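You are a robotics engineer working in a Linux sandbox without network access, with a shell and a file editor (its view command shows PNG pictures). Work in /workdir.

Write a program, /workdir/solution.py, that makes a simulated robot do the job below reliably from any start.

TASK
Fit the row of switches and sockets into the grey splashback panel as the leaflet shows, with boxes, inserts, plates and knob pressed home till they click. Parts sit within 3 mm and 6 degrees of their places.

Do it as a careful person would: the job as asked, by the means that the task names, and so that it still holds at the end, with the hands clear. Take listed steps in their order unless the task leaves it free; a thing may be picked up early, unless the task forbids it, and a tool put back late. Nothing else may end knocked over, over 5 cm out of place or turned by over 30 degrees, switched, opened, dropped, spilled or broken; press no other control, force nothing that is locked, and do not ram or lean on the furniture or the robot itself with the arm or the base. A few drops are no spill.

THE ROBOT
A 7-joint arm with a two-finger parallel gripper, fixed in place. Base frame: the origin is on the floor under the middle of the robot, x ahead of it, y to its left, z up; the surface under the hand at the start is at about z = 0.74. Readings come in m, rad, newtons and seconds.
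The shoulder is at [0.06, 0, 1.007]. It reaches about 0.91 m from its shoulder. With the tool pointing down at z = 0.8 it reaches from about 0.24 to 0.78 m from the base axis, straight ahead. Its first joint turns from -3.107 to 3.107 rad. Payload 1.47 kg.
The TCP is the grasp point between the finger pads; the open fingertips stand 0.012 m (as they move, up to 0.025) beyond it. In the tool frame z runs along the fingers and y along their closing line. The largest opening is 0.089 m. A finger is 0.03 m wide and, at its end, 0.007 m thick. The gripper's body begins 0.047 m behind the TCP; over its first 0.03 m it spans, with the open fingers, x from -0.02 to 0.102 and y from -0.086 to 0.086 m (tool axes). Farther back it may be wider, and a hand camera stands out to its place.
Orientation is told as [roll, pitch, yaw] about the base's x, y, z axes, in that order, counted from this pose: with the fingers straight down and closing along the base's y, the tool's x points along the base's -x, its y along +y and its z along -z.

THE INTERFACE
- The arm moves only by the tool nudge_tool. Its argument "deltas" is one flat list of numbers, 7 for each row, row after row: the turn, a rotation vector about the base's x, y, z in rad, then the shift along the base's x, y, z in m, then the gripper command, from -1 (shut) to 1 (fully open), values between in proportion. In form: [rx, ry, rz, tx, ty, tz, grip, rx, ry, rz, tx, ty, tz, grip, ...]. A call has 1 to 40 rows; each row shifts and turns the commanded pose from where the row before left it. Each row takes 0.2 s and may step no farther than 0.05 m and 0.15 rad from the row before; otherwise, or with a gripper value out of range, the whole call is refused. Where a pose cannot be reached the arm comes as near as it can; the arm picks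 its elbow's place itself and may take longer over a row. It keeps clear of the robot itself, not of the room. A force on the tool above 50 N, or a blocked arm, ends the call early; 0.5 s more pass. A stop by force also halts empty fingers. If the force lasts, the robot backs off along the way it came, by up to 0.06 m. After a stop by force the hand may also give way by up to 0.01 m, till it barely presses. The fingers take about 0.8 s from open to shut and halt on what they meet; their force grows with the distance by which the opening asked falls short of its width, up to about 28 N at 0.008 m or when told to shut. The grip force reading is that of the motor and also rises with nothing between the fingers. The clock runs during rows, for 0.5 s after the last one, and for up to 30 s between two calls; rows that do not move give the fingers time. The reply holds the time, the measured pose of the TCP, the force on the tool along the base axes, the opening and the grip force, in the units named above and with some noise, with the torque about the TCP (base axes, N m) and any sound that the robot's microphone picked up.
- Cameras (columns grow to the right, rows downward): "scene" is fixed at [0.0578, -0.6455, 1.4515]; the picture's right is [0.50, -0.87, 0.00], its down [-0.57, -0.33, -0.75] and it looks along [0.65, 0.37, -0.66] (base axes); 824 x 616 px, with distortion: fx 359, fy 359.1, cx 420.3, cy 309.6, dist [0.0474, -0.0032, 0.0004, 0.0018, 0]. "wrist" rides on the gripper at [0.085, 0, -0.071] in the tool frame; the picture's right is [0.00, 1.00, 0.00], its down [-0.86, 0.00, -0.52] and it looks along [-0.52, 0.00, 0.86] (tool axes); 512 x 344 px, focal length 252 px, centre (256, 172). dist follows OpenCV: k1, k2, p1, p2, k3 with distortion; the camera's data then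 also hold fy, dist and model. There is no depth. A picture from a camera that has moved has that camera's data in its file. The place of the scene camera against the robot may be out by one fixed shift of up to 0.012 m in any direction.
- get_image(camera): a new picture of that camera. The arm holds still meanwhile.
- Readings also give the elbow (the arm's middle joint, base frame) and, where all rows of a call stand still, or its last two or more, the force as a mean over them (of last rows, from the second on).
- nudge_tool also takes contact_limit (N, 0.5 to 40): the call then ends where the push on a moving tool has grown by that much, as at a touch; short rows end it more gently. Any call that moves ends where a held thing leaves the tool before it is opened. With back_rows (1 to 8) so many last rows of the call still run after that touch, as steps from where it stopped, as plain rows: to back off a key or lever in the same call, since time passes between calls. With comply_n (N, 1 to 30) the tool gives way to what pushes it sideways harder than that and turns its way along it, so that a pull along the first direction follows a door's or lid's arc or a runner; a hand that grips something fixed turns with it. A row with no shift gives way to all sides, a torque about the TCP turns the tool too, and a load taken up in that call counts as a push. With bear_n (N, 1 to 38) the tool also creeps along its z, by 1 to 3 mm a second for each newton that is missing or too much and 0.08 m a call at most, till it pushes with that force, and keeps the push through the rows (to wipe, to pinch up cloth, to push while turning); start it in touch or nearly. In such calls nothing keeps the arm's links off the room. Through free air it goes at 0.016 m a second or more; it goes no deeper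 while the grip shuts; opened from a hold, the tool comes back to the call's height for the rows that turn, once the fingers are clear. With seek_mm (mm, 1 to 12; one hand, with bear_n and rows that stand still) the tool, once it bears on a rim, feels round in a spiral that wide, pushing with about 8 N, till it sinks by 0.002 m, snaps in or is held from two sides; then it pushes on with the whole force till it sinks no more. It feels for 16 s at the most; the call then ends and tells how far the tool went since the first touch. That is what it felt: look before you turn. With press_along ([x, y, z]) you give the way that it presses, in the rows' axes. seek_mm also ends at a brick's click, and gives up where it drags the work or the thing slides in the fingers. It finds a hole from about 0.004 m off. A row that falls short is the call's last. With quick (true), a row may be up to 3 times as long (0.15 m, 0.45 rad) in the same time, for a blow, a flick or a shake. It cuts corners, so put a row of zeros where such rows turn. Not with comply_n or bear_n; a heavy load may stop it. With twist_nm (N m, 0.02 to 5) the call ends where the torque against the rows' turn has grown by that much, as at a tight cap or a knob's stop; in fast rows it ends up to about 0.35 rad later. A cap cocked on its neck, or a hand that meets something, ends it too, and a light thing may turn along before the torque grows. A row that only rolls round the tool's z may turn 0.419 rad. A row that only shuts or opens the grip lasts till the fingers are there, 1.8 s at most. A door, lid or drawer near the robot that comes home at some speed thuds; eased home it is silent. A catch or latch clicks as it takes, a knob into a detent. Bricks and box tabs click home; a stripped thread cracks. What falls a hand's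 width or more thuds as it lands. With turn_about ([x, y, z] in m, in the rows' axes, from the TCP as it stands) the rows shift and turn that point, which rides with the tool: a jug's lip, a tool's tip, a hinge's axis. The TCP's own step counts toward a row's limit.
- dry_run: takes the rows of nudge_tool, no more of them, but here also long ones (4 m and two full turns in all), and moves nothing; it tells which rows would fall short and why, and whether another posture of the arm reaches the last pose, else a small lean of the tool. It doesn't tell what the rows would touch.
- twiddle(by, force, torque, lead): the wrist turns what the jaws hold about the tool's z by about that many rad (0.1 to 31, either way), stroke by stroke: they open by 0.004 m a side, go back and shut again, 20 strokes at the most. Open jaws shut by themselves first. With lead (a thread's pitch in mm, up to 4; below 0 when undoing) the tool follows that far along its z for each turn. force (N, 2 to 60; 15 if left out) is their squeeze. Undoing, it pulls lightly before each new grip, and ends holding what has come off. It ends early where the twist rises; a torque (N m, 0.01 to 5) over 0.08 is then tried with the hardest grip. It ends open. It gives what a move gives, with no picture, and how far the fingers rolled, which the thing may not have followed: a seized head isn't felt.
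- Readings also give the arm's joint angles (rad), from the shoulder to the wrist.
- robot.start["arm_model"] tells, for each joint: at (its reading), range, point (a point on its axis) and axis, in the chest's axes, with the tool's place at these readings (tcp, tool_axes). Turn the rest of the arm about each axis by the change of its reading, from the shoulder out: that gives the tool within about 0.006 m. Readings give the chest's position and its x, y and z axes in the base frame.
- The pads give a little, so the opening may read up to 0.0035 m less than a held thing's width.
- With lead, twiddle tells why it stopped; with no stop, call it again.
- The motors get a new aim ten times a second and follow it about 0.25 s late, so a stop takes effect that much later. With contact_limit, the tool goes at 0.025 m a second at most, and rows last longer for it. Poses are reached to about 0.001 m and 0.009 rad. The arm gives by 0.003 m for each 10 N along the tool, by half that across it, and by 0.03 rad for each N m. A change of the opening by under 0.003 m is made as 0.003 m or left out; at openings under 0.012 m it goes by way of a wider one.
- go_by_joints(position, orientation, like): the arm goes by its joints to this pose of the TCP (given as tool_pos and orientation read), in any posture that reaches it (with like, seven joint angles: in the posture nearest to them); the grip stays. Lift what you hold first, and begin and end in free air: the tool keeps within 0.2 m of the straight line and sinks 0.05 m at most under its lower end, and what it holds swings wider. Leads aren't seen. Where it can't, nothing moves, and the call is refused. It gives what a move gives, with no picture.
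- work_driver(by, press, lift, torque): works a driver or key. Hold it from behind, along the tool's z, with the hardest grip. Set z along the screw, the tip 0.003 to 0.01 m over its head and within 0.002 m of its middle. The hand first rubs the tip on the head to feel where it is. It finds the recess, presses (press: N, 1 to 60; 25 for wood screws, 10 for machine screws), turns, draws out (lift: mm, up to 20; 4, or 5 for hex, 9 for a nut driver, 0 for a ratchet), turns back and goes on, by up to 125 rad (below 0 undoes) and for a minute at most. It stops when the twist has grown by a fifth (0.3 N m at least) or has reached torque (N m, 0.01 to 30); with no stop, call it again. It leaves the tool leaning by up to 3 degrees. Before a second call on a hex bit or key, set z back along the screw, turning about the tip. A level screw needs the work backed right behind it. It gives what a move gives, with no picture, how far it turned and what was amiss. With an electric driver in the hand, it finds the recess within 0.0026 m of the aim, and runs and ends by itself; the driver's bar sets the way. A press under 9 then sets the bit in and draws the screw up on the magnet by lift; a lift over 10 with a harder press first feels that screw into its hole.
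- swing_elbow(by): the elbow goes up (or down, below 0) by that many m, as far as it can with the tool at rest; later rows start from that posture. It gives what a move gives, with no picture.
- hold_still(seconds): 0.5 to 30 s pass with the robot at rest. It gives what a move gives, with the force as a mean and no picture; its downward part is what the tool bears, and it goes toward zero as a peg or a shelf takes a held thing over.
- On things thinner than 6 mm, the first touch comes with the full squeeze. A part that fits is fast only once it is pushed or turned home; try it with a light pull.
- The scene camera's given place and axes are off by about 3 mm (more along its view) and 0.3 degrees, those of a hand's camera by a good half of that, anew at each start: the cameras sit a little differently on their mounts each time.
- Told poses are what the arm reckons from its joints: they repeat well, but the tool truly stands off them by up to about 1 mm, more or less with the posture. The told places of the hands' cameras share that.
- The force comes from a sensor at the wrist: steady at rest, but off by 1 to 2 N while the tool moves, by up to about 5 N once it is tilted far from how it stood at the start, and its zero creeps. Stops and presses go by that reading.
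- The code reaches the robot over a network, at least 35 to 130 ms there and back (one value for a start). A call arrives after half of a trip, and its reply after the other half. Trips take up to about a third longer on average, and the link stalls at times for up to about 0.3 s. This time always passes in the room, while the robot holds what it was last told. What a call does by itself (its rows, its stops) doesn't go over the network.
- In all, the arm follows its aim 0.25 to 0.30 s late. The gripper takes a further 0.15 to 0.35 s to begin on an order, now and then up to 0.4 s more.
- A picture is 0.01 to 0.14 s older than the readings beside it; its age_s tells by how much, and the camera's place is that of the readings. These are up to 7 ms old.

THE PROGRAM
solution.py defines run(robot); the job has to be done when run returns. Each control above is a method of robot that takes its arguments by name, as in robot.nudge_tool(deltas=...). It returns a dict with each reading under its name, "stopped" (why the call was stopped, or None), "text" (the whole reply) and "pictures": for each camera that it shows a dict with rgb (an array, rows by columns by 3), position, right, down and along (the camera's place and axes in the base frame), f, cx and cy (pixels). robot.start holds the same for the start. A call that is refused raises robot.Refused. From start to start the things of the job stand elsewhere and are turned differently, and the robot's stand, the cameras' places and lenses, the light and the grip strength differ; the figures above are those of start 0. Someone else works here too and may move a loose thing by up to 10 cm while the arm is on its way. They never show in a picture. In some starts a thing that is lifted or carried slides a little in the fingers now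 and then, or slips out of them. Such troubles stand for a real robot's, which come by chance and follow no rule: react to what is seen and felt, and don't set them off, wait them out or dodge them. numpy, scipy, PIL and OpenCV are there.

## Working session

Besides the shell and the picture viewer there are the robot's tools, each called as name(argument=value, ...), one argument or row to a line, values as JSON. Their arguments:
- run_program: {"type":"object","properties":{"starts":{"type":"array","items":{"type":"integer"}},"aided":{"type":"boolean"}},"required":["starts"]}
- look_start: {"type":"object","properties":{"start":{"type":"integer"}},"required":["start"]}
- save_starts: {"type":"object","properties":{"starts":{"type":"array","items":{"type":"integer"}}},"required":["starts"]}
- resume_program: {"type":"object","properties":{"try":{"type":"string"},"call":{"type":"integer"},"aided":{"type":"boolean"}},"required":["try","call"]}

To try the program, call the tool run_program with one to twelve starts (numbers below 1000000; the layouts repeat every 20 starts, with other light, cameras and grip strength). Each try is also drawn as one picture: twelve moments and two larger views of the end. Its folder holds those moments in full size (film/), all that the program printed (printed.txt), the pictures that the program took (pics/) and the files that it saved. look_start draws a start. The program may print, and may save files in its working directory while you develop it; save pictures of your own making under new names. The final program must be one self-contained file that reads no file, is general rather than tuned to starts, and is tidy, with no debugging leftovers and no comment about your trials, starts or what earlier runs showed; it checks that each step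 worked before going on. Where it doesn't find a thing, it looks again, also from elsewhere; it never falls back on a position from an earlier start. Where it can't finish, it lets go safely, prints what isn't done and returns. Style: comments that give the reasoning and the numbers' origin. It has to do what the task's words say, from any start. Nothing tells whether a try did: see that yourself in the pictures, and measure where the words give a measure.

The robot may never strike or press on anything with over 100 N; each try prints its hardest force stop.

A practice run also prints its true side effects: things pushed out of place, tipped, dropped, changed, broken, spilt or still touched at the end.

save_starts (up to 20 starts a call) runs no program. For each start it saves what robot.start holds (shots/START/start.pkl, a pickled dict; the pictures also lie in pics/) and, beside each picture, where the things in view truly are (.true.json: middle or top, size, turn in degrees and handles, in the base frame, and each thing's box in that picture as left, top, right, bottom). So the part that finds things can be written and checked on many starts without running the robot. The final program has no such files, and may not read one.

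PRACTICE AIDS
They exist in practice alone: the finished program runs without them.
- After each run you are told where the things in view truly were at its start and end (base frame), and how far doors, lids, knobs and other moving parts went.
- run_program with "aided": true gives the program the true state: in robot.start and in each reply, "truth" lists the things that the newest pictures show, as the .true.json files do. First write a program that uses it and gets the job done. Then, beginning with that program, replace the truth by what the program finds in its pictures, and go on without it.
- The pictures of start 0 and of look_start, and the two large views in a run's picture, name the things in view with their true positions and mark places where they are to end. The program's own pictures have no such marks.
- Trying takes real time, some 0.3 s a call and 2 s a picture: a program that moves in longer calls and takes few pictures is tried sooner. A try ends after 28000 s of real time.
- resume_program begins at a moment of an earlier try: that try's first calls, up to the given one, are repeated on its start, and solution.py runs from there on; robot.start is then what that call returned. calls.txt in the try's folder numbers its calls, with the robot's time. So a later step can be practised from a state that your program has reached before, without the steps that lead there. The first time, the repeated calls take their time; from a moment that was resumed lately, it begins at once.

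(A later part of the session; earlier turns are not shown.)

```bash
cd /workdir && wc -l src/*.py tmp/dev.py && cat src/00_head.py src/10_arm.py
```

```text
   60 src/00_head.py
  157 src/10_arm.py
  172 src/20_parts.py
  270 src/30_vision.py
   49 src/35_measure.py
  162 src/40_bench.py
  168 src/50_handle.py
  137 src/60_fit.py
   88 tmp/dev.py
 1263 total
"""Fit a row of four switches and sockets into the splashback panel, as its leaflet shows.

Everything is found with the hand camera.  The panel is fixed, so it is measured once, from
several sides, which also calibrates the camera's mount.  Each loose part is then looked at just
before it is gripped, measured again in the fingers above its place, lowered by feel, pressed
home and checked.  Lengths are in m, angles in rad, forces in N, all in the base frame unless
said otherwise.
"""
from collections import namedtuple
from itertools import product

import cv2
import numpy as np
from scipy.spatial import Delaunay
from scipy.spatial.transform import Rotation

UP = np.array([0.0, 0.0, 1.0])


def rot(vector):
    return Rotation.from_rotvec(vector).as_matrix()


def rot_z(angle):
    c, s = np.cos(angle), np.sin(angle)
    return np.array([[c, -s, 0.0], [s, c, 0.0], [0.0, 0.0, 1.0]])


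def turn_between(R_from, R_to):
    return Rotation.from_matrix(R_to @ R_from.T).as_rotvec()


def unit(angle):
    return np.array([np.cos(angle), np.sin(angle), 0.0])


def wrap(angle, period=2 * np.pi):
    return (angle + period / 2) % period - period / 2


def at_height(p, z):
    return np.array([p[0], p[1], z])


class Trouble(Exception):
    """A step did not come out as it should."""


class Missing(Trouble):
    """A part is not to be found, or cannot be got at."""


class Dropped(Trouble):
    """A part has left the fingers."""

    def __init__(self, thing):
        super().__init__(f"the {thing.kind.name} slipped out of the fingers")
        self.thing = thing


# ---------------------------------------------------------------------------------------------
# The arm.  Link lengths are those of robot.start["arm_model"].
# ---------------------------------------------------------------------------------------------
SHOULDER = np.array([0.06, 0.0, 1.007])
ARM_LENGTH = 0.649          # shoulder to wrist joint with the elbow straight
HAND_LENGTH = 0.247         # wrist joint to TCP along the tool's z ...
HAND_OFFSET = 0.076         # ... and across it
TWIST_LIMIT = 2.9           # the last joint ends at 3.05 either way
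MAX_OPENING = 0.0889
CAMERA_AT = np.array([0.085, 0.0, -0.071])
CAMERA_ALONG = np.array([-0.5176, 0.0, 0.8556])
ZERO_ORIENTATION = np.diag([-1.0, 1.0, -1.0])


def tool_axes(heading, lean=0.0, toward=None):
    """Fingers down with the camera on the `heading` side, their tips then swung by `lean`."""
    d = unit(heading if toward is None else toward)
    return rot(lean * np.cross(d, UP)) @ rot_z(heading) @ np.diag([1.0, -1.0, -1.0])


def azimuth(p):
    return np.arctan2(p[1] - SHOULDER[1], p[0] - SHOULDER[0])


def radius(p):
    return np.hypot(p[0] - SHOULDER[0], p[1] - SHOULDER[1])


def to_polar(p, R):
    """A pose as azimuth, radius, height, lean (2) and twist: what is safe to interpolate,
    since the arm then swings round its stand and never winds its last joint past the end."""
    az = azimuth(p)
    local = rot_z(-az) @ R
    axis = np.cross(-UP, local[:, 2])
    lean = axis / np.sinc(np.arccos(np.clip(-local[2, 2], -1, 1)) / np.pi)
    x = rot(-lean) @ local[:, 0]
    return np.array([az, radius(p), p[2], lean[0], lean[1], np.arctan2(x[1], x[0])])


def from_polar(c):
    p = at_height(SHOULDER + c[1] * unit(c[0]), c[2])
    return p, rot_z(c[0]) @ rot([c[3], c[4], 0.0]) @ tool_axes(c[5])


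def reachable(p, R, spare=0.008):
    wrist = p - HAND_LENGTH * R[:, 2] - SHOULDER
    along = wrist @ R[:, 2]
    across = np.linalg.norm(wrist - along * R[:, 2])
    return (np.hypot(along, across - HAND_OFFSET) < ARM_LENGTH - spare and radius(p) > 0.24
            and abs(to_polar(p, R)[5]) < TWIST_LIMIT)


def tip_length(opening):
    """How far the fingertips stand beyond the TCP.  They ride on 55 mm links, which gives the
    told 12 mm when open and 25 mm near shut."""
    return np.sqrt(0.055 ** 2 - (opening / 2 - 0.009) ** 2) - 0.030


def hand_points(opening):
    """Points on the outside of the fingers, the housing and the camera, in the tool's axes.
    A finger is 7 mm thick at its tip and, with its link, 0.45 mm thicker for each mm behind."""
    tip, points = tip_length(opening), []
    for side in (-1, 1):
        for x in np.linspace(-0.015, 0.015, 5):
            points.append((x, side * opening / 2, tip))
            points += [(x, side * (opening / 2 + 0.007 + 0.45 * back), tip - back)
                       for back in (0.0, 0.01, 0.02, 0.03, 0.04, 0.05, 0.065, 0.08)]
    for x, half, z in ((-0.027, 0.052, -0.047), (0.027, 0.052, -0.047), (-0.056, 0.04, -0.08),
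                       (-0.056, 0.04, -0.12), (0.07, 0.022, -0.06), (0.102, 0.022, -0.062),
                       (0.113, 0.022, -0.095), (0.06, 0.05, -0.16)):
        points += [(x, y, z) for y in np.linspace(-half, half, 5)]
    return np.array(points)


class Arm:
    """Moves to absolute poses.  The robot only takes steps, so the pose aimed at is kept here."""

    def __init__(self, robot):
        self.robot = robot
        self.grip = 1.0
        self.clicked = False
        self.read(robot.start)
        self.aim = self.p, self.R

    def read(self, reply):
        self.reply = reply
        self.p = np.array(reply["tool_pos"])
        self.R = Rotation.from_euler("xyz", reply["orientation"]).as_matrix() @ ZERO_ORIENTATION
        self.opening = reply["opening"]
        self.force = np.array(reply["contact_force"])
        self.clicked |= any(sound in str(reply.get("heard")) for sound in ("snap", "click"))

    @property
    def tip_height(self):
        return self.p[2] + tip_length(self.opening) * self.R[2, 2]

    def send(self, rows, **options):
        """Runs rows of (turn, shift); tells whether all of them ran."""
        for first in range(0, len(rows), 40):
            deltas = [float(x) for row in rows[first:first + 40] for x in (*row, self.grip)]
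            self.read(self.robot.nudge_tool(deltas=deltas, **options))
            if self.reply["stopped"]:
                self.aim = self.p, self.R
                return False
        return True

    def follow(self, poses, step=0.04, **options):
        rows = []
        for p, R in poses:
            shift, turn = p - self.aim[0], turn_between(self.aim[1], R)
            n = int(max(np.linalg.norm(shift) / step, np.linalg.norm(turn) / 0.14)) + 1
            rows += [np.r_[turn, shift] / n] * n
            self.aim = p, R
        return self.send(rows, **options)

    def line(self, p, R=None, **options):
        return self.follow([(p, self.aim[1] if R is None else R)], **options)

    def rise(self, by, **options):
        return self.line(self.aim[0] + by * UP, **options)

    def feel_down(self, by, limit=5.0):
        """Goes down slowly; tells whether it got all the way without touching anything."""
        return self.rise(-by, step=0.003, contact_limit=limit)

    def settle(self, p, R):
        """Takes out what the arm is off by.  Its motors move in steps of about 0.5 mm."""
        for attempt in range(4):
            self.aim = self.p, self.R if attempt == 0 else R
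            if not self.line(p, R, step=0.015) or np.linalg.norm((p - self.p)[:2]) < 0.0004:
                break

    def bear(self, force, **options):
        """Pushes straight down with a force for a moment, and keeps pushing."""
        self.send([np.zeros(6)] * 4, bear_n=force, press_along=[0.0, 0.0, -1.0], **options)

    def ease(self):
        """Ends a push.  The arm gives 0.3 mm for each newton, and its aim lies that much deeper."""
        self.send([np.r_[0, 0, 0, 0.0003 * max(self.force[2], 0.0) * UP] / 2] * 2)
        self.aim = self.p, self.R

    def set_opening(self, opening):
        grip = float(np.clip(2 * opening / MAX_OPENING - 1, -1, 1))
        if grip != self.grip:
            self.grip = grip
            self.send([np.zeros(6)])

    def unwind(self, p):
        """Takes the plain posture at p: elbow up, camera outward, last joint in mid range."""
        R = tool_axes(azimuth(p))
        orientation = Rotation.from_matrix(R @ ZERO_ORIENTATION).as_euler("xyz")
        self.read(self.robot.go_by_joints(
            position=[float(x) for x in p], orientation=[float(x) for x in orientation],
            like=[float(azimuth(p)), 0.0, 0.0, 1.9, 0.0, 1.3, 0.0]))
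        self.aim = self.p, self.R
```

```bash
cd /workdir && cat src/20_parts.py src/30_vision.py
```

```text
# ---------------------------------------------------------------------------------------------
# The parts.  Sizes are those of the kit (standard 71 mm pitch, 68 mm holes, 55 mm plates).
# A part's origin is the middle of its underside; fitted, its x runs along the row to the right.
# ---------------------------------------------------------------------------------------------
TABLE = 0.74
PANEL_HEIGHT = 0.057        # a 12 mm board on 45 mm battens
SLOTS = 0.071 * np.array([-1.5, -0.5, 0.5, 1.5])

# Mixes of R, G, B that are higher on a thing than round it.
WHITE, DARK = (0.0, 0.3, 0.7), (-0.3, -0.4, -0.3)
RED, GREEN, BLUE = (1.0, -1.0, 0.0), (-1.0, 1.0, 0.0), (-1.0, 0.0, 1.0)
METAL, BRASS = (-0.7, 0.0, 1.0), (1.0, 0.0, -1.0)


def flat_distance(q, half):
    """From points to a circle or rectangle round the origin; below zero inside it."""
    if np.isscalar(half):
        return np.hypot(q[..., 0], q[..., 1]) - half
    x, y = np.abs(q[..., 0]) - half[0], np.abs(q[..., 1]) - half[1]
    return np.hypot(np.maximum(x, 0), np.maximum(y, 0)) + np.minimum(np.maximum(x, y), 0)


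def ground_grid(centre, span, cell, z):
    ticks = cell * np.arange(-int(span / cell), int(span / cell) + 1)
    return np.stack(np.meshgrid(centre[0] + ticks, centre[1] + ticks, [z]), -1)[:, :, 0]


class Outline:
    """The upright wall of a solid (or of a hole in it), as points with outward normals."""

    def __init__(self, half, foot, top, mix, hole=False, x=0.0, slope=0.0, spacing=0.004):
        self.half, self.top, self.mix, self.hole = half, top, mix, hole
        self.middle = np.array([x, 0.0, 0.0])
        if np.isscalar(half):
            angles = np.linspace(0, 2 * np.pi, max(int(2 * np.pi * half / spacing), 32), False)
            normals = np.c_[np.cos(angles), np.sin(angles)]
            points = half * normals
        else:
            points, normals = [], []
            for n in np.array([[1, 0], [0, 1], [-1, 0], [0, -1]]):
                t = n[::-1]
                length = abs(t @ half) - 0.003          # corners are blurred: keep off them
                for s in np.linspace(-length, length, int(2 * length / spacing) + 1):
                    points.append(n * half + s * t)
                    normals.append(n)
        self.feet = np.c_[points, np.full(len(points), foot)] + self.middle
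        self.tops = np.c_[self.feet[:, :2], top + slope * self.feet[:, 1]]
        self.normals = np.c_[np.array(normals) * (-1 if hole else 1), np.zeros(len(points))]

    def distance(self, q):
        return flat_distance(q - self.middle, self.half) * (-1 if self.hole else 1)


class Face:
    """The marks on a part's top, which tell what it is and which way round it lies: spots of
    (x, y, radius or half sides) in which `mix` is high, within `half` of the middle."""

    def __init__(self, half, z, mix, spots):
        grid = ground_grid((0, 0), 0.028, 0.0015, z).reshape(-1, 3)
        self.points, self.mix = grid[flat_distance(grid, half) < 0], mix
        gap = np.min([flat_distance(self.points - [x, y, 0], size) for x, y, size in spots], 0)
        self.pattern = np.clip(0.5 - gap / 0.004, 0, 1)     # soft, as the pictures are


# How a part is fitted.  It is gripped over `width` with the fingertips `tips` above its
# underside, which they must leave free for what it goes into.  That underside meets the rim of
# its place at height `rim` above the bench, is let go at `release` and ends up at `seat`.  It is
# pressed home with fingers `spread` apart on a face at `pad` above its underside.
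Fit = namedtuple("Fit", "width tips rim release seat spread pad")


class Kind:
    """What is known of a kind of part.  `half` is its radius or its half sides, `colour` the
    class of its top, `ways` how many of its four quarter turns fit its place."""

    def __init__(self, name, half, height, colour, outlines, face=None, ways=4, fit=None):
        self.name, self.half, self.height, self.fit = name, half, height, fit
        self.colour, self.outlines, self.face, self.ways = colour, outlines, face, ways
        self.round = np.isscalar(half)
        self.repeats = np.pi / 2 if self.round or half[0] == half[1] else np.pi


def insert_kind(colour, mix, top, marks=None):
    face = marks and Face((0.018, 0.018), 0.036, *marks)
    return Kind(colour + " insert", (0.035, 0.035), 0.036 if marks else 0.052, colour,
                [Outline((0.0207, 0.0207), 0.0265, top, mix),
                 Outline((0.0349, 0.0349), 0.0246, 0.026, METAL)], face, 2 if marks else 4,
                Fit(0.0415, 0.028, 0.059, 0.0365, 0.035, 0.0 if marks else 0.015, 0.0362))


def plate_kind(name, top, face, ways, slope=0.0, rim=0.072, spread=0.0, pad=None):
    return Kind(name + " plate", (0.0275, 0.0275), top + 0.0275 * slope, "white",
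                [Outline((0.0274, 0.0274), 0.0005, top, WHITE, slope=slope)], face, ways,
                Fit(0.055, 0.0065, rim, 0.0653, 0.064, spread, pad or top))


def pair(x, radius):
    return [(-x, 0.0, radius), (x, 0.0, radius)]


PANEL = Kind("panel", (0.18, 0.07), PANEL_HEIGHT, "slate",
             [Outline((0.18, 0.07), 0.045, PANEL_HEIGHT, BLUE, spacing=0.008)]
             + [Outline(0.0337, 0.045, PANEL_HEIGHT, BLUE, hole=True, x=x, spacing=0.006)
                for x in SLOTS])
BOX = Kind("box", 0.035, 0.037, "orange", [Outline(0.035, 0.036, 0.037, RED)],
           fit=Fit(0.0695, 0.022, 0.057, 0.04, 0.0217, 0.0, 0.003))
INSERTS = [insert_kind("red", RED, 0.036, (WHITE, [(0.0, 0.0, (0.0135, 0.0063))])),
           insert_kind("blue", BLUE, 0.036),
           insert_kind("black", DARK, 0.035, (BRASS, pair(0.0095, 0.004))),
           insert_kind("green", GREEN, 0.035, (WHITE, pair(0.012, 0.005)))]
FRAME = Kind("cover frame", (0.1475, 0.041), 0.012, "white",
             [Outline((0.1477, 0.0412), 0.001, 0.012, WHITE, spacing=0.008)]
             + [Outline((0.028, 0.028), 0.004, 0.012, WHITE, hole=True, x=x, spacing=0.008)
                for x in SLOTS], ways=2, fit=Fit(0.015, 0.0075, 0.072, 0.061, 0.057, 0.0, 0.012))
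PLATES = [plate_kind("rocker", 0.0143, Face((0.024, 0.024), 0.0135, RED,
                                            [(0.0, -0.02, (0.006, 0.0015))]), 1, slope=0.045),
          plate_kind("dimmer", 0.0125, Face((0.023, 0.023), 0.0125, DARK, [(0.0, 0.0, 0.004)]), 4,
                     rim=0.08, spread=0.015),
          plate_kind("socket", 0.0153, Face(0.014, 0.0085, DARK, pair(0.0095, 0.0025)), 2,
                     pad=0.0085),
          plate_kind("aerial", 0.0153, Face((0.023, 0.023), 0.0153, DARK, pair(0.012, 0.0063)), 2)]
KNOB = Kind("knob", 0.016, 0.015, "white", [Outline(0.0158, 0.0005, 0.014, WHITE)],
            fit=Fit(0.0315, 0.003, 0.088, 0.0783, 0.077, 0.0, 0.0148))
# The leaflet is an A3 sheet that leans back at 60 degrees; it is found by its lowest strip.
LEAFLET = Kind("leaflet", (0.22, 0.16), 0.008, "white", [])
LEAFLET_FOOT = Kind("leaflet", (0.21, 0.02), 0.0, "white", [Outline((0.21, 0.02), 0.0, 0.0, WHITE)])


class Thing:
    """A part of some kind at some pose."""

    def __init__(self, kind, p, R):
        self.kind, self.p, self.R = kind, np.array(p, float), R
        self.visible = 0.0      # the share of its outline that the last picture showed,
        self.match = 0.0        # the share of that which lay on an edge,
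        self.likeness = 0.0     # and how like this kind its top looked

    @property
    def score(self):
        return self.match * min(self.likeness / 0.7, 1.0) * (0.8 + 0.2 * self.visible)

    @property
    def yaw(self):
        return np.arctan2(self.R[1, 0], self.R[0, 0])

    def world(self, points):
        return self.p + np.asarray(points) @ self.R.T

    def local(self, points):
        return (np.asarray(points) - self.p) @ self.R

    def moved(self, p, R):
        """Where it is when the frame that its pose is told in stands at p, R."""
        return Thing(self.kind, p + R @ self.p, R @ self.R)

    def seen_from(self, p, R):
        return Thing(self.kind, (self.p - p) @ R, R.T @ self.R)

    def corners(self):
        half = np.ones(2) * self.kind.half
        count = 2 + int(half[0] / 0.02)
        return self.world([(x, y, 0.0) for x in np.linspace(-half[0], half[0], count)
                           for y in (-half[1], 0.0, half[1])])

    def distance(self, points):
        """From points to the prism round this thing; below zero inside it."""
        q = self.local(points)
        flat = flat_distance(q, self.kind.half)
        above = q[..., 2] - self.kind.height
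        return np.where(above > 0, np.hypot(np.maximum(flat, 0), above), flat)


# ---------------------------------------------------------------------------------------------
# Seeing.  Colour only proposes places; a part counts as found where its outline fits the edges.
# ---------------------------------------------------------------------------------------------
BENCH_TINT = np.array([1.13, 1.0, 0.84])    # the bench's colour where the white parts are neutral


def sample(image, uv):
    flat = np.asarray(uv, np.float32).reshape(-1, 2)
    pad = np.zeros((512 - len(flat) % 512, 2), np.float32)  # remap wants a modest 2-D map
    out = cv2.remap(image, np.vstack([flat, pad]).reshape(-1, 512, 2), None, cv2.INTER_LINEAR,
                    borderMode=cv2.BORDER_CONSTANT)
    return out.reshape(-1, *image.shape[2:])[:len(flat)].reshape(np.shape(uv)[:-1] + image.shape[2:])


def bench_colour(rgb):
    """The median of the brownish pixels."""
    pixels = cv2.GaussianBlur(rgb.astype(np.float32), (0, 0), 1.5)[::3, ::3].reshape(-1, 3) + 1
    warmth = pixels[:, 0] / pixels[:, 2]
    brown = (warmth > 1.17) & (warmth < 1.8) & (pixels[:, 1] > 30) & (pixels[:, 1] > pixels[:, 2])
    return np.median(pixels[brown] if brown.sum() > 200 else pixels, axis=0)


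def screened(points, eye, screen):
    """Which of the points a thing hides from an eye above it."""
    rise = (screen.p[2] + screen.kind.height - points[..., 2]) / (eye[2] - points[..., 2])
    return (rise > 0) & np.any([screen.distance(points + (share * rise)[..., None] * (eye - points))
                                < 0.001 for share in (0.33, 0.66, 0.98)], axis=0)


class View:
    """A picture of the hand camera, with the camera's pose and the fingers masked out."""

    def __init__(self, picture, tool, opening, gains=1.0, mount=np.zeros(6)):
        self.picture = picture
        self.f = picture["f"]
        self.centre = np.array([picture["cx"], picture["cy"]]) - 0.5    # counted to pixel middles
        self.set_mount(mount)
        rgb = picture["rgb"].astype(np.float32) * np.float32(gains)
        self.rgb = cv2.GaussianBlur(rgb / np.float32(bench_colour(rgb)[1]), (0, 0), 0.7)
        self.level = cv2.GaussianBlur(self.rgb.mean(2), (0, 0), 3) + 0.15
        self.channels = cv2.split(cv2.GaussianBlur(self.rgb, (0, 0), 1.0) + 0.03)
        self.mixes = {}
        self.tool, self.opening, self.between_fingers = tool, opening, False
        clear = np.zeros(rgb.shape[:2], np.uint8)
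        clear[3:-3, 3:-3] = 1
        half, tip = opening / 2, tip_length(opening)
        pad = [(half, tip), (half + 0.007, tip), (half, tip - 0.04), (half + 0.015, tip - 0.04)]
        link = [(half - 0.002, tip - 0.038), (half + 0.015, tip - 0.038), (half + 0.04, -0.055),
                (max(half - 0.02, 0), -0.055)]
        for side in (-1, 1):
            for profile in (pad, link):
                corners = np.array([(x, side * y, z) for y, z in profile for x in (-0.015, 0.015)])
                uv = self.project(tool[0] + corners @ tool[1].T)
                cv2.fillConvexPoly(clear, cv2.convexHull(np.round(uv).astype(np.int32)), 0)
        self.clear = cv2.erode(clear, np.ones((7, 7), np.uint8)).astype(np.float32)

    def show_between_fingers(self):
        """For a held part: the camera looks between the pads, so they hide nothing there."""
        self.between_fingers = True

    def set_mount(self, mount):
        """Corrects the told pose by a shift and a turn in the camera's own axes."""
        axes = np.array([self.picture[k] for k in ("right", "down", "along")]).T
        self.at = self.picture["position"] + axes @ mount[:3]
        self.axes = axes @ rot(mount[3:])

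    def project(self, points):
        q = (points - self.at) @ self.axes
        return self.centre + self.f * q[..., :2] / np.maximum(q[..., 2:], 1e-3)

    def slopes(self, points):
        """Pixels moved per metre of each point's shift: an array (..., 2, 3)."""
        q = (points - self.at) @ self.axes
        depth = np.maximum(q[..., 2], 1e-3)[..., None, None]
        return self.f / depth * (self.axes.T[:2] - q[..., :2, None] / depth * self.axes.T[2])

    def sees(self, points, screens=()):
        seen = sample(self.clear, self.project(points)) > 0.9
        if self.between_fingers:
            q = (points - self.tool[0]) @ self.tool[1]
            seen |= (np.abs(q[..., 1]) < self.opening / 2 + 0.002) & (np.abs(q[..., 0]) < 0.03)
        for screen in screens:
            seen &= ~screened(points, self.at, screen)
        return seen

    def mix(self, weights):
        """A colour mix and its gradient, the latter relative to the brightness thereabouts."""
        if weights not in self.mixes:
            image = self.rgb @ np.float32(weights)
            soft = cv2.GaussianBlur(image, (0, 0), 0.9)
            gradient = np.dstack([cv2.Sobel(soft, -1, 1, 0), cv2.Sobel(soft, -1, 0, 1)])
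            self.mixes[weights] = image, gradient / (8 * self.level[..., None])
        return self.mixes[weights]

    def colour_class(self, name):
        """1 where a pixel has that colour.  The bounds lie about midway between the classes."""
        r, g, b = self.channels
        neutral = (b > 0.87 * r) & (b < 1.2 * r)
        found = {"orange": (r > 1.9 * g) & (b < 0.72 * g + 0.03),
                 "red": (r > 1.6 * g) & (b > 0.75 * g),
                 "blue": (b > 1.8 * r) & (b > 1.3 * g),
                 "green": (g > 1.35 * r) & (g > 1.15 * b),
                 "black": neutral & (g < 0.85),
                 "white": neutral & (g > 0.9),
                 "slate": (b > 1.12 * r) & (b < 1.7 * r)}[name]
        return found * self.clear

    def rim(self, thing, outline):
        """The outline as seen from here.  A wall that faces the camera shows its foot and, if it
        looks wide enough, its top; any other only its top.  Gives these points, their numbers
        on the outline and their outward normals in the picture."""
        tops, feet = thing.world(outline.tops), thing.world(outline.feet)
        normals = outline.normals @ thing.R.T
        sight = self.at - tops
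        facing = np.sum(normals * sight, 1)
        slopes = self.slopes(tops)
        along = np.einsum("nij,nj->ni", slopes, np.cross(thing.R[:, 2], normals))
        across = along[:, ::-1] * [1, -1] / np.linalg.norm(along, axis=1)[:, None]
        across *= np.sign(np.einsum("ni,nij,nj->n", across, slopes, normals))[:, None]
        width = np.einsum("ni,nij,nj->n", across, slopes, feet - tops)
        show_top, show_foot = (facing < 0) | (width > 3), facing > 0
        if outline.hole and np.isscalar(outline.half):      # at its sides the near rim hides it
            show_foot = facing > 0.5 * np.linalg.norm(sight[:, :2], axis=1)
        numbers = np.r_[np.flatnonzero(show_top), np.flatnonzero(show_foot)]
        return np.vstack([tops[show_top], feet[show_foot]]), numbers, across[numbers]

    def edges(self, thing, reach, screens=()):
        """For each visible outline point: the point, the pixels it moves outward per metre, the
        way to the nearest strong edge (within about `reach` pixels), that edge's strength and
        the point's number."""
        found = [(np.zeros((0, 3)), np.zeros((0, 3)), np.zeros(0), np.zeros(0), np.zeros(0))]
        steps = np.arange(-reach - 1.5, reach + 1.6, 0.5)
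        for i, outline in enumerate(thing.kind.outlines):
            points, numbers, across = self.rim(thing, outline)
            keep = self.sees(points, screens)
            if not keep.any():
                continue
            points, across = points[keep], across[keep]
            uv = self.project(points)
            grid = uv[:, None] + steps[None, :, None] * across[:, None]
            side = across[:, None, ::-1] * [1, -1]
            profile = sum(sample(self.mix(outline.mix)[0], grid + s * side) for s in (-1, 0, 1)) / 3
            drop = (profile[:, :-2] - profile[:, 2:]) / sample(self.level, uv)[:, None]
            inner = drop[:, 1:-1]
            peaks = (inner >= drop[:, :-2]) & (inner >= drop[:, 2:])
            k = np.argmax(inner * peaks * np.exp(-0.5 * (steps[2:-2] / reach) ** 2), axis=1)
            rows = np.arange(len(k))
            before, best, after = (drop[rows, k + j] for j in range(3))
            shift = 0.5 * (before - after) / np.minimum(before - 2 * best + after, -1e-6)
            found.append((points, np.einsum("ni,nij->nj", across, self.slopes(points)),
                          steps[2:-2][k] + 0.5 * np.clip(shift, -1, 1), best * peaks[rows, k],
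                          1000 * i + numbers[keep]))
        return [np.concatenate(column) for column in zip(*found)]

    def fit(self, thing, freedom=None, screens=(), reaches=(4, 3, 2, 1.5, 1.5)):
        """Moves the thing onto the edges.  `freedom` is how far it may plausibly be off along
        and about its own axes; by default it lies flat at its height."""
        if freedom is None:
            freedom = (0.01, 0.01, 0, 0, 0, 0 if thing.kind.round else 0.2)
        freedom, moved = np.array(freedom), np.zeros(6)
        for reach in reaches:
            points, slopes, gaps, strengths, numbers = self.edges(thing, reach, screens)
            A = np.c_[slopes @ thing.R, np.cross(points - thing.p, slopes) @ thing.R] * freedom
            step = robust_step(A, gaps, strengths, reach, moved)
            moved += step
            thing.p = thing.p + thing.R @ (freedom * step)[:3]
            thing.R = thing.R @ rot((freedom * step)[3:])
        good = (np.abs(gaps - A @ step) < 0.9) & (strengths > 0.025)
        thing.visible = len(set(numbers)) / sum(len(o.tops) for o in thing.kind.outlines)
        thing.match = (len(set(numbers[good])) / max(len(set(numbers)), 1)
                       * min(thing.visible / 0.6, 1))
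        return thing

    def likeness(self, thing, screens=()):
        """How well the thing's top shows its marks (a correlation), or else its plain colour."""
        face, top = thing.kind.face, thing.kind.outlines[0]
        if face is None:
            inside = (top.tops - top.middle) * [0.8, 0.8, 1]
            if np.max(top.half) > 0.1:
                inside = top.tops - 0.006 * top.normals
            points = thing.world(inside)
            points = points[self.sees(points, screens)]
            shown = sample(self.colour_class(thing.kind.colour), self.project(points))
            return shown.mean() if len(points) > 4 else 0.0
        points = thing.world(face.points)
        seen = self.sees(points, screens)
        if face.pattern[seen].sum() < 0.7 * face.pattern.sum():
            return 0.0
        uv = self.project(points[seen])
        both = np.c_[sample(self.mix(face.mix)[0], uv) / sample(self.level, uv).mean(),
                     face.pattern[seen]]
        shading = np.c_[face.points[seen, :2], np.ones(len(uv))]
        shown, pattern = (both - shading @ np.linalg.lstsq(shading, both, rcond=None)[0]).T
        return shown @ pattern / np.sqrt((shown @ shown + len(uv) * 0.01 ** 2) * (pattern @ pattern))

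    def place_near(self, kind, p, yaws, span, screens=()):
        """The best pose of a flat-lying part within `span` of p, by the gradient on its outline."""
        cell = max(1.3 * np.linalg.norm(p - self.at) / self.f, span / 14)
        shifts = ground_grid((0, 0), span, cell, 0.0).reshape(-1, 3)
        best, best_score = None, -np.inf
        for yaw in yaws:
            thing, score = Thing(kind, p, rot_z(yaw)), 0.0
            for outline in kind.outlines:
                points, _, across = self.rim(thing, outline)
                uv = self.project(points + shifts[:, None])
                gradient = sample(self.mix(outline.mix)[1], uv)
                drop = -np.sum(gradient * across, -1)
                vote = drop * np.abs(drop) / (np.sum(gradient ** 2, -1) + 0.03 ** 2)
                score = score + (vote * sample(self.clear, uv)) @ self.sees(points, screens)
            if score.max() > best_score:
                best, best_score = Thing(kind, p + shifts[score.argmax()], thing.R), score.max()
        return best

    def proposals(self, kind, centre, span, z, yaws):
        """Poses round `centre` where a patch of the kind's colour and shape lies, best first."""
        shape = kind.outlines[0]
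        cell = np.clip(np.max(shape.half) / 8, 0.002, 0.005)
        ground = ground_grid(centre, span, cell, z)
        uv = self.project(ground + shape.top * UP)
        patch, seen = sample(self.colour_class(kind.colour), uv), sample(self.clear, uv)
        around = ground_grid((0, 0), np.linalg.norm(shape.half) + 0.025, cell, 0.0)
        scores = []
        for yaw in yaws:
            gap = np.max([o.distance(around @ rot_z(yaw)) for o in kind.outlines
                          if o is shape or o.hole], axis=0)
            inside, outside = np.float32(gap < 0), np.float32((gap > 0.007) & (gap < 0.018))
            scores.append(cv2.filter2D(patch, -1, inside)
                          / np.maximum(cv2.filter2D(seen, -1, inside), 0.7 * inside.sum())
                          - 0.7 * cv2.filter2D(patch, -1, outside / outside.sum()))
        score = cv2.GaussianBlur(np.max(scores, 0), (0, 0), 1)
        peaks = (score > 0.3) & (score >= cv2.dilate(score, np.ones((11, 11), np.uint8)))
        best = np.argsort(-score[peaks])[:16]
        return zip(ground[peaks][best], yaws[np.argmax(scores, 0)[peaks][best]])

    def find(self, kinds, centre, span, z, screens=()):
        """The parts of these kinds, which share an outline, that lie flat at height z round
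        `centre`, best first."""
        shape = kinds[-1]
        step = 0.01 / np.max(shape.half)
        yaws = np.zeros(1) if shape.round else np.arange(0, shape.repeats, step)
        tries = [0.0] if shape.round else step * np.linspace(-1, 1, 9)
        things = []
        for p, yaw in self.proposals(shape, centre, span, z, yaws):
            rough = self.fit(self.place_near(shape, p, yaw + tries, 0.012, screens), screens=screens)
            if rough.match < 0.3:
                continue
            options = [Thing(kind, rough.p, rough.R @ rot_z(quarter * np.pi / 2)) for kind in kinds
                       for quarter in range(4 // kind.ways if kind.face else 1)]
            thing = self.fit(max(options, key=lambda t: self.likeness(t, screens)), screens=screens)
            thing.likeness = self.likeness(thing, screens)
            if thing.match > 0.4 and thing.likeness > 0.3:
                things.append(thing)
        things.sort(key=lambda t: -t.match)
        return [t for i, t in enumerate(things) if all(u.distance(t.p) > 0 for u in things[:i])]


def edge_weights(gaps, strengths, reach):
    """One over the variance (0.4 pixels each) for clear edges, less for faint and stray ones."""
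    return np.clip(strengths / 0.05, 0, 1) ** 2 / 0.4 ** 2 / (1 + (gaps / (0.35 * reach)) ** 2) ** 2


def robust_step(A, gaps, strengths, reach, so_far):
    """Reweighted least squares, for unknowns scaled to a spread of one about their start."""
    step = np.zeros(len(so_far))
    for _ in range(4):
        weighted = A.T * edge_weights(gaps - A @ step, strengths, reach)
        step = np.linalg.solve(weighted @ A + np.eye(len(step)), weighted @ gaps - so_far)
    return step
```

```bash
cd /workdir && cat src/35_measure.py src/40_bench.py
```

```text
def find_panel(view):
    """The panel, with its x to the right as seen from the robot, or None."""
    for panel in view.find([PANEL], view.at, 0.45, TABLE):
        if panel.match > 0.55:
            if panel.local(SHOULDER)[1] > 0:
                panel.R = rot_z(np.pi) @ panel.R
            return panel
    return None


def find_leaflet(view, panel):
    """The leaflet behind the panel, as a leaning slab with all that is behind it, or None."""
    yaws = panel.yaw + np.arange(-0.4, 0.41, 0.025)
    for p, yaw in view.proposals(LEAFLET_FOOT, panel.world([0, 0.25, 0]), 0.42, TABLE, yaws):
        if panel.local(p)[1] > 0.12:
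            R = rot_z(yaw) @ rot([np.radians(60), 0.0, 0.0])
            return Thing(LEAFLET, p - 0.02 * unit(yaw + np.pi / 2) + 0.1485 * R[:, 1], R)
    return None


def calibrate(views, panel):
    """Fits the panel's place and the camera's mount to several views at once; gives the mount.
    The spreads are the told ones: 2 mm and 3 mrad for the mount, a little more for each pose.
    The last two unknowns take up the widening of the board's and the holes' edges by blur."""
    spread = np.r_[0.01, 0.01, 0.05, [0.002] * 3, [0.003] * 3,
                   np.tile([0.0003] * 3 + [0.0007] * 3, len(views)), 0.3, 0.5]
    total = np.zeros(len(spread))
    for reach in (4, 3, 2, 1.5, 1.5):
        rows, gaps, strengths = [], [], []
        for i, view in enumerate(views):
            own = slice(9 + 6 * i, 15 + 6 * i)
            view.set_mount(total[3:9] + total[own])
            points, slopes, gap, strength, _ = view.edges(panel, reach)
            in_hole = np.abs(panel.local(points)[:, :2] / PANEL.half).max(1) < 0.9
            A = np.zeros((len(gap), len(spread)))
            A[:, :3] = np.c_[slopes[:, :2], np.cross(points - panel.p, slopes)[:, 2]]
            A[:, 3:9] = A[:, own] = -np.c_[slopes @ view.axes,
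                                           np.cross(points - view.at, slopes) @ view.axes]
            A[:, -2:] = np.c_[~in_hole, in_hole]
            rows.append(A * spread)
            gaps.append(gap - A[:, -2:] @ total[-2:])
            strengths.append(np.minimum(strength, 0.028))   # neighbouring points share errors
        step = spread * robust_step(np.vstack(rows), np.concatenate(gaps),
                                    np.concatenate(strengths), reach, total / spread)
        total += step
        panel.p, panel.R = panel.p + at_height(step, 0.0), rot_z(step[2]) @ panel.R
    return total[3:9]


# ---------------------------------------------------------------------------------------------
# The bench: what lies where, and how to move the hand over it.
# ---------------------------------------------------------------------------------------------
GROUPS = [[BOX], *[[kind] for kind in INSERTS], [FRAME], PLATES, [KNOB]]    # by shared outline


class Bench:
    def __init__(self, robot):
        self.robot, self.arm = robot, Arm(robot)
        self.gains, self.mount = 1.0, np.zeros(6)
        self.panel = self.leaflet = self.ground = None
        self.loose, self.fitted = [], []
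        self.held = None                # the part in the fingers, in the tool's axes
        self.surveys = 0

    def look(self):
        picture = self.robot.get_image(camera="wrist")["pictures"]["wrist"]
        return View(picture, (self.arm.p, self.arm.R), self.arm.opening, self.gains, self.mount)

    def look_down(self, az, r):
        """A picture from 0.36 m above the bench; this lean turns the camera straight down."""
        self.travel(*from_polar(np.array([az, r, TABLE + 0.3, 0.0, -0.5, 0.0])))
        return self.look()

    def still_wanted(self, kind):
        return (4 if kind is BOX else 1) - sum(thing.kind is kind for thing in self.fitted)

    def candidates(self, kind):
        return sorted((t for t in self.loose if t.kind is kind), key=lambda t: -t.score)

    def obstacles(self, but=None):
        """All that stands on the bench; of doubtful sightings only as many as there are parts."""
        loose = [thing for group in GROUPS for kind in group
                 for thing in self.candidates(kind)[:self.still_wanted(kind)]]
        return [thing for thing in [self.panel, self.leaflet, *self.fitted, *loose]
                if thing is not None and thing is not but]

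    def clearance(self, points, obstacles):
        return min(thing.distance(points).min() for thing in obstacles)

    def body(self):
        points = hand_points(self.arm.opening)
        return points if self.held is None else np.vstack([points, self.held.corners()])

    def route(self, p, R, bulge):
        """Poses along an arc to p, R, drawn in by `bulge`, each as low as clears what is under
        it.  An empty hand stays above all loose parts, in case one has been moved."""
        start, end, body = to_polar(*self.arm.aim), to_polar(p, R), self.body()
        change = np.abs(end - start)
        length = np.hypot(change[0] * max(start[1], end[1]), change[1]) + 2 * bulge
        turn = np.linalg.norm(change[3:5]) + abs((end - start)[[0, 5]].sum())
        n = int(max(length / (0.035 if self.held is None else 0.02), turn / 0.13)) + 1
        stations = np.linspace(start, end, n + 1)
        stations[:, 1] -= bulge * np.sin(np.linspace(0, np.pi, n + 1))
        poses = [from_polar(c) for c in stations]
        points = np.array([q + body @ axes.T for q, axes in poses])
        floor = np.full(points.shape[:2], TABLE + (0.075 if self.held is None else 0.045))
        for thing in self.obstacles(but=self.leaflet):
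            near = flat_distance(thing.local(points), thing.kind.half) < 0.03
            floor[near] = np.maximum(floor[near], thing.p[2] + thing.kind.height + 0.012)
        heights = stations[:, 2] + np.maximum((floor - points[..., 2]).max(1), 0)
        apart = np.abs(np.subtract.outer(np.arange(n + 1), np.arange(n + 1)))
        heights = (heights - 0.015 * apart).max(1)          # climb ahead of what is high
        return [(at_height(q, z), axes) for (q, axes), z in zip(poses, heights)]

    def travel(self, p, R):
        """Up, over and down to p, R, keeping off the leaflet."""
        body = self.body()

        def room(route):
            points = np.array([q + body @ axes.T for q, axes in route[1:-1] or route])
            return self.leaflet.distance(points).min() if self.leaflet else 1.0

        routes = [self.route(p, R, 0.0)]
        for bulge in (0.03, 0.07, 0.12):
            if room(routes[-1]) < 0.015:
                routes.append(self.route(p, R, bulge))
        arrived = self.arm.follow(max(routes, key=room) + [(p, R)])
        self.check_hold()
        if not arrived:
            raise Trouble("the arm was stopped on its way")

    def check_hold(self):
        if self.held is not None and self.arm.opening < self.held.kind.fit.width - 0.01:
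            thing, self.held = self.held.moved(self.arm.p, self.arm.R), None
            raise Dropped(thing)

    def measure_panel(self):
        """Finds the panel and the leaflet, and calibrates the camera on the panel."""
        arm = self.arm
        arm.line(at_height(arm.p, max(arm.p[2], TABLE + 0.32)))
        ahead = azimuth(arm.p)
        arm.unwind(at_height(SHOULDER + 0.45 * unit(ahead), TABLE + 0.32))
        colours = []
        for r, turn in product((0.52, 0.62), (0.0, -0.4, 0.4, -0.8, 0.8, -1.2, 1.2, -1.6, 1.6)):
            picture = self.look_down(ahead + turn, r).picture
            colours.append(bench_colour(picture["rgb"]))
            self.gains = BENCH_TINT / np.median([c / c[1] for c in colours], axis=0)
            self.panel = find_panel(View(picture, (arm.p, arm.R), arm.opening, self.gains))
            if self.panel:
                break
        else:
            raise Trouble("the panel is not to be seen")
        panel = self.panel = find_panel(self.look_down(azimuth(self.panel.p), 0.52)) or self.panel
        for r in (0.64, 0.56, 0.68):
            self.leaflet = self.leaflet or find_leaflet(self.look_down(azimuth(panel.p), r), panel)

        # Views from three sides part the mount's errors from the panel's place; one that leans
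        # and one from nearer by part its shift from its turn.
        back, views = panel.yaw + np.pi / 2, []
        for turn, lean, distance in ((0.0, 0.35, 0.25), (1.57, 0.0, 0.27), (0.0, 0.0, 0.27),
                                     (-1.57, 0.0, 0.27), (0.0, 0.0, 0.2)):
            R = tool_axes(back + turn, lean)
            p = panel.p + PANEL_HEIGHT * UP - R @ (distance * CAMERA_ALONG + CAMERA_AT)
            if reachable(p, R):
                self.travel(p, R)
                views.append(self.look())

        # A light touch on the board gives its height as the arm reckons it.
        arm.set_opening(0.0)
        self.travel(panel.world([0.0, -0.052, PANEL_HEIGHT + 0.012 + tip_length(0.0)]),
                    tool_axes(back))
        if arm.feel_down(0.02, limit=4.0) or abs(arm.tip_height - TABLE - PANEL_HEIGHT) > 0.005:
            raise Trouble("the panel is not where it was seen")
        panel.p[2] = arm.tip_height - PANEL_HEIGHT
        arm.rise(0.02)
        self.mount = calibrate(views, panel)

    def survey(self):
        """Looks over the whole bench, each time from other places."""
        self.arm.set_opening(MAX_OPENING)
        turns = azimuth(self.panel.p) + 0.42 * np.arange(-2, 3) + (0, 0.2, -0.2)[self.surveys % 3]
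        near = (0.5, 0.44, 0.55)[self.surveys % 3]
        self.surveys += 1
        for r, azimuths in ((near, turns), (0.66, turns[::-1])):
            for az in azimuths:
                view = self.look_down(az, r)
                self.notice(view, view.at, 0.36)
        if self.ground is None:         # wherever a part has lain there is bench to put one on
            self.ground = Delaunay(np.vstack([t.corners() if t is self.panel else t.p
                                              for t in self.obstacles(but=self.leaflet)])[:, :2])

    def notice(self, view, centre, span):
        """Brings the list of loose parts up to date round `centre`; gives those seen now."""
        seen = [thing for group in GROUPS if any(map(self.still_wanted, group))
                for thing in view.find(group, centre, span, TABLE, [self.panel])
                if self.still_wanted(thing.kind) and thing.score > 0.35
                and not (self.leaflet and self.leaflet.distance(thing.p) < 0)]
        for old in self.loose:
            # What is not found again where it should be in plain sight becomes doubtful.
            if (np.abs(old.p - centre)[:2].max() < span - 0.04
                    and view.sees(old.corners() + old.kind.height * UP, [self.panel]).all()):
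                old.match *= 0.6
        for thing in sorted(seen, key=lambda t: -t.score):
            clash = [old for old in self.loose
                     if min(old.distance(thing.p), thing.distance(old.p)) < 0.005]
            if all(old.score < thing.score for old in clash):
                self.loose = [old for old in self.loose if old not in clash] + [thing]
        self.loose = [thing for thing in self.loose if thing.score > 0.15]
        return [thing for thing in seen if thing in self.loose]
```

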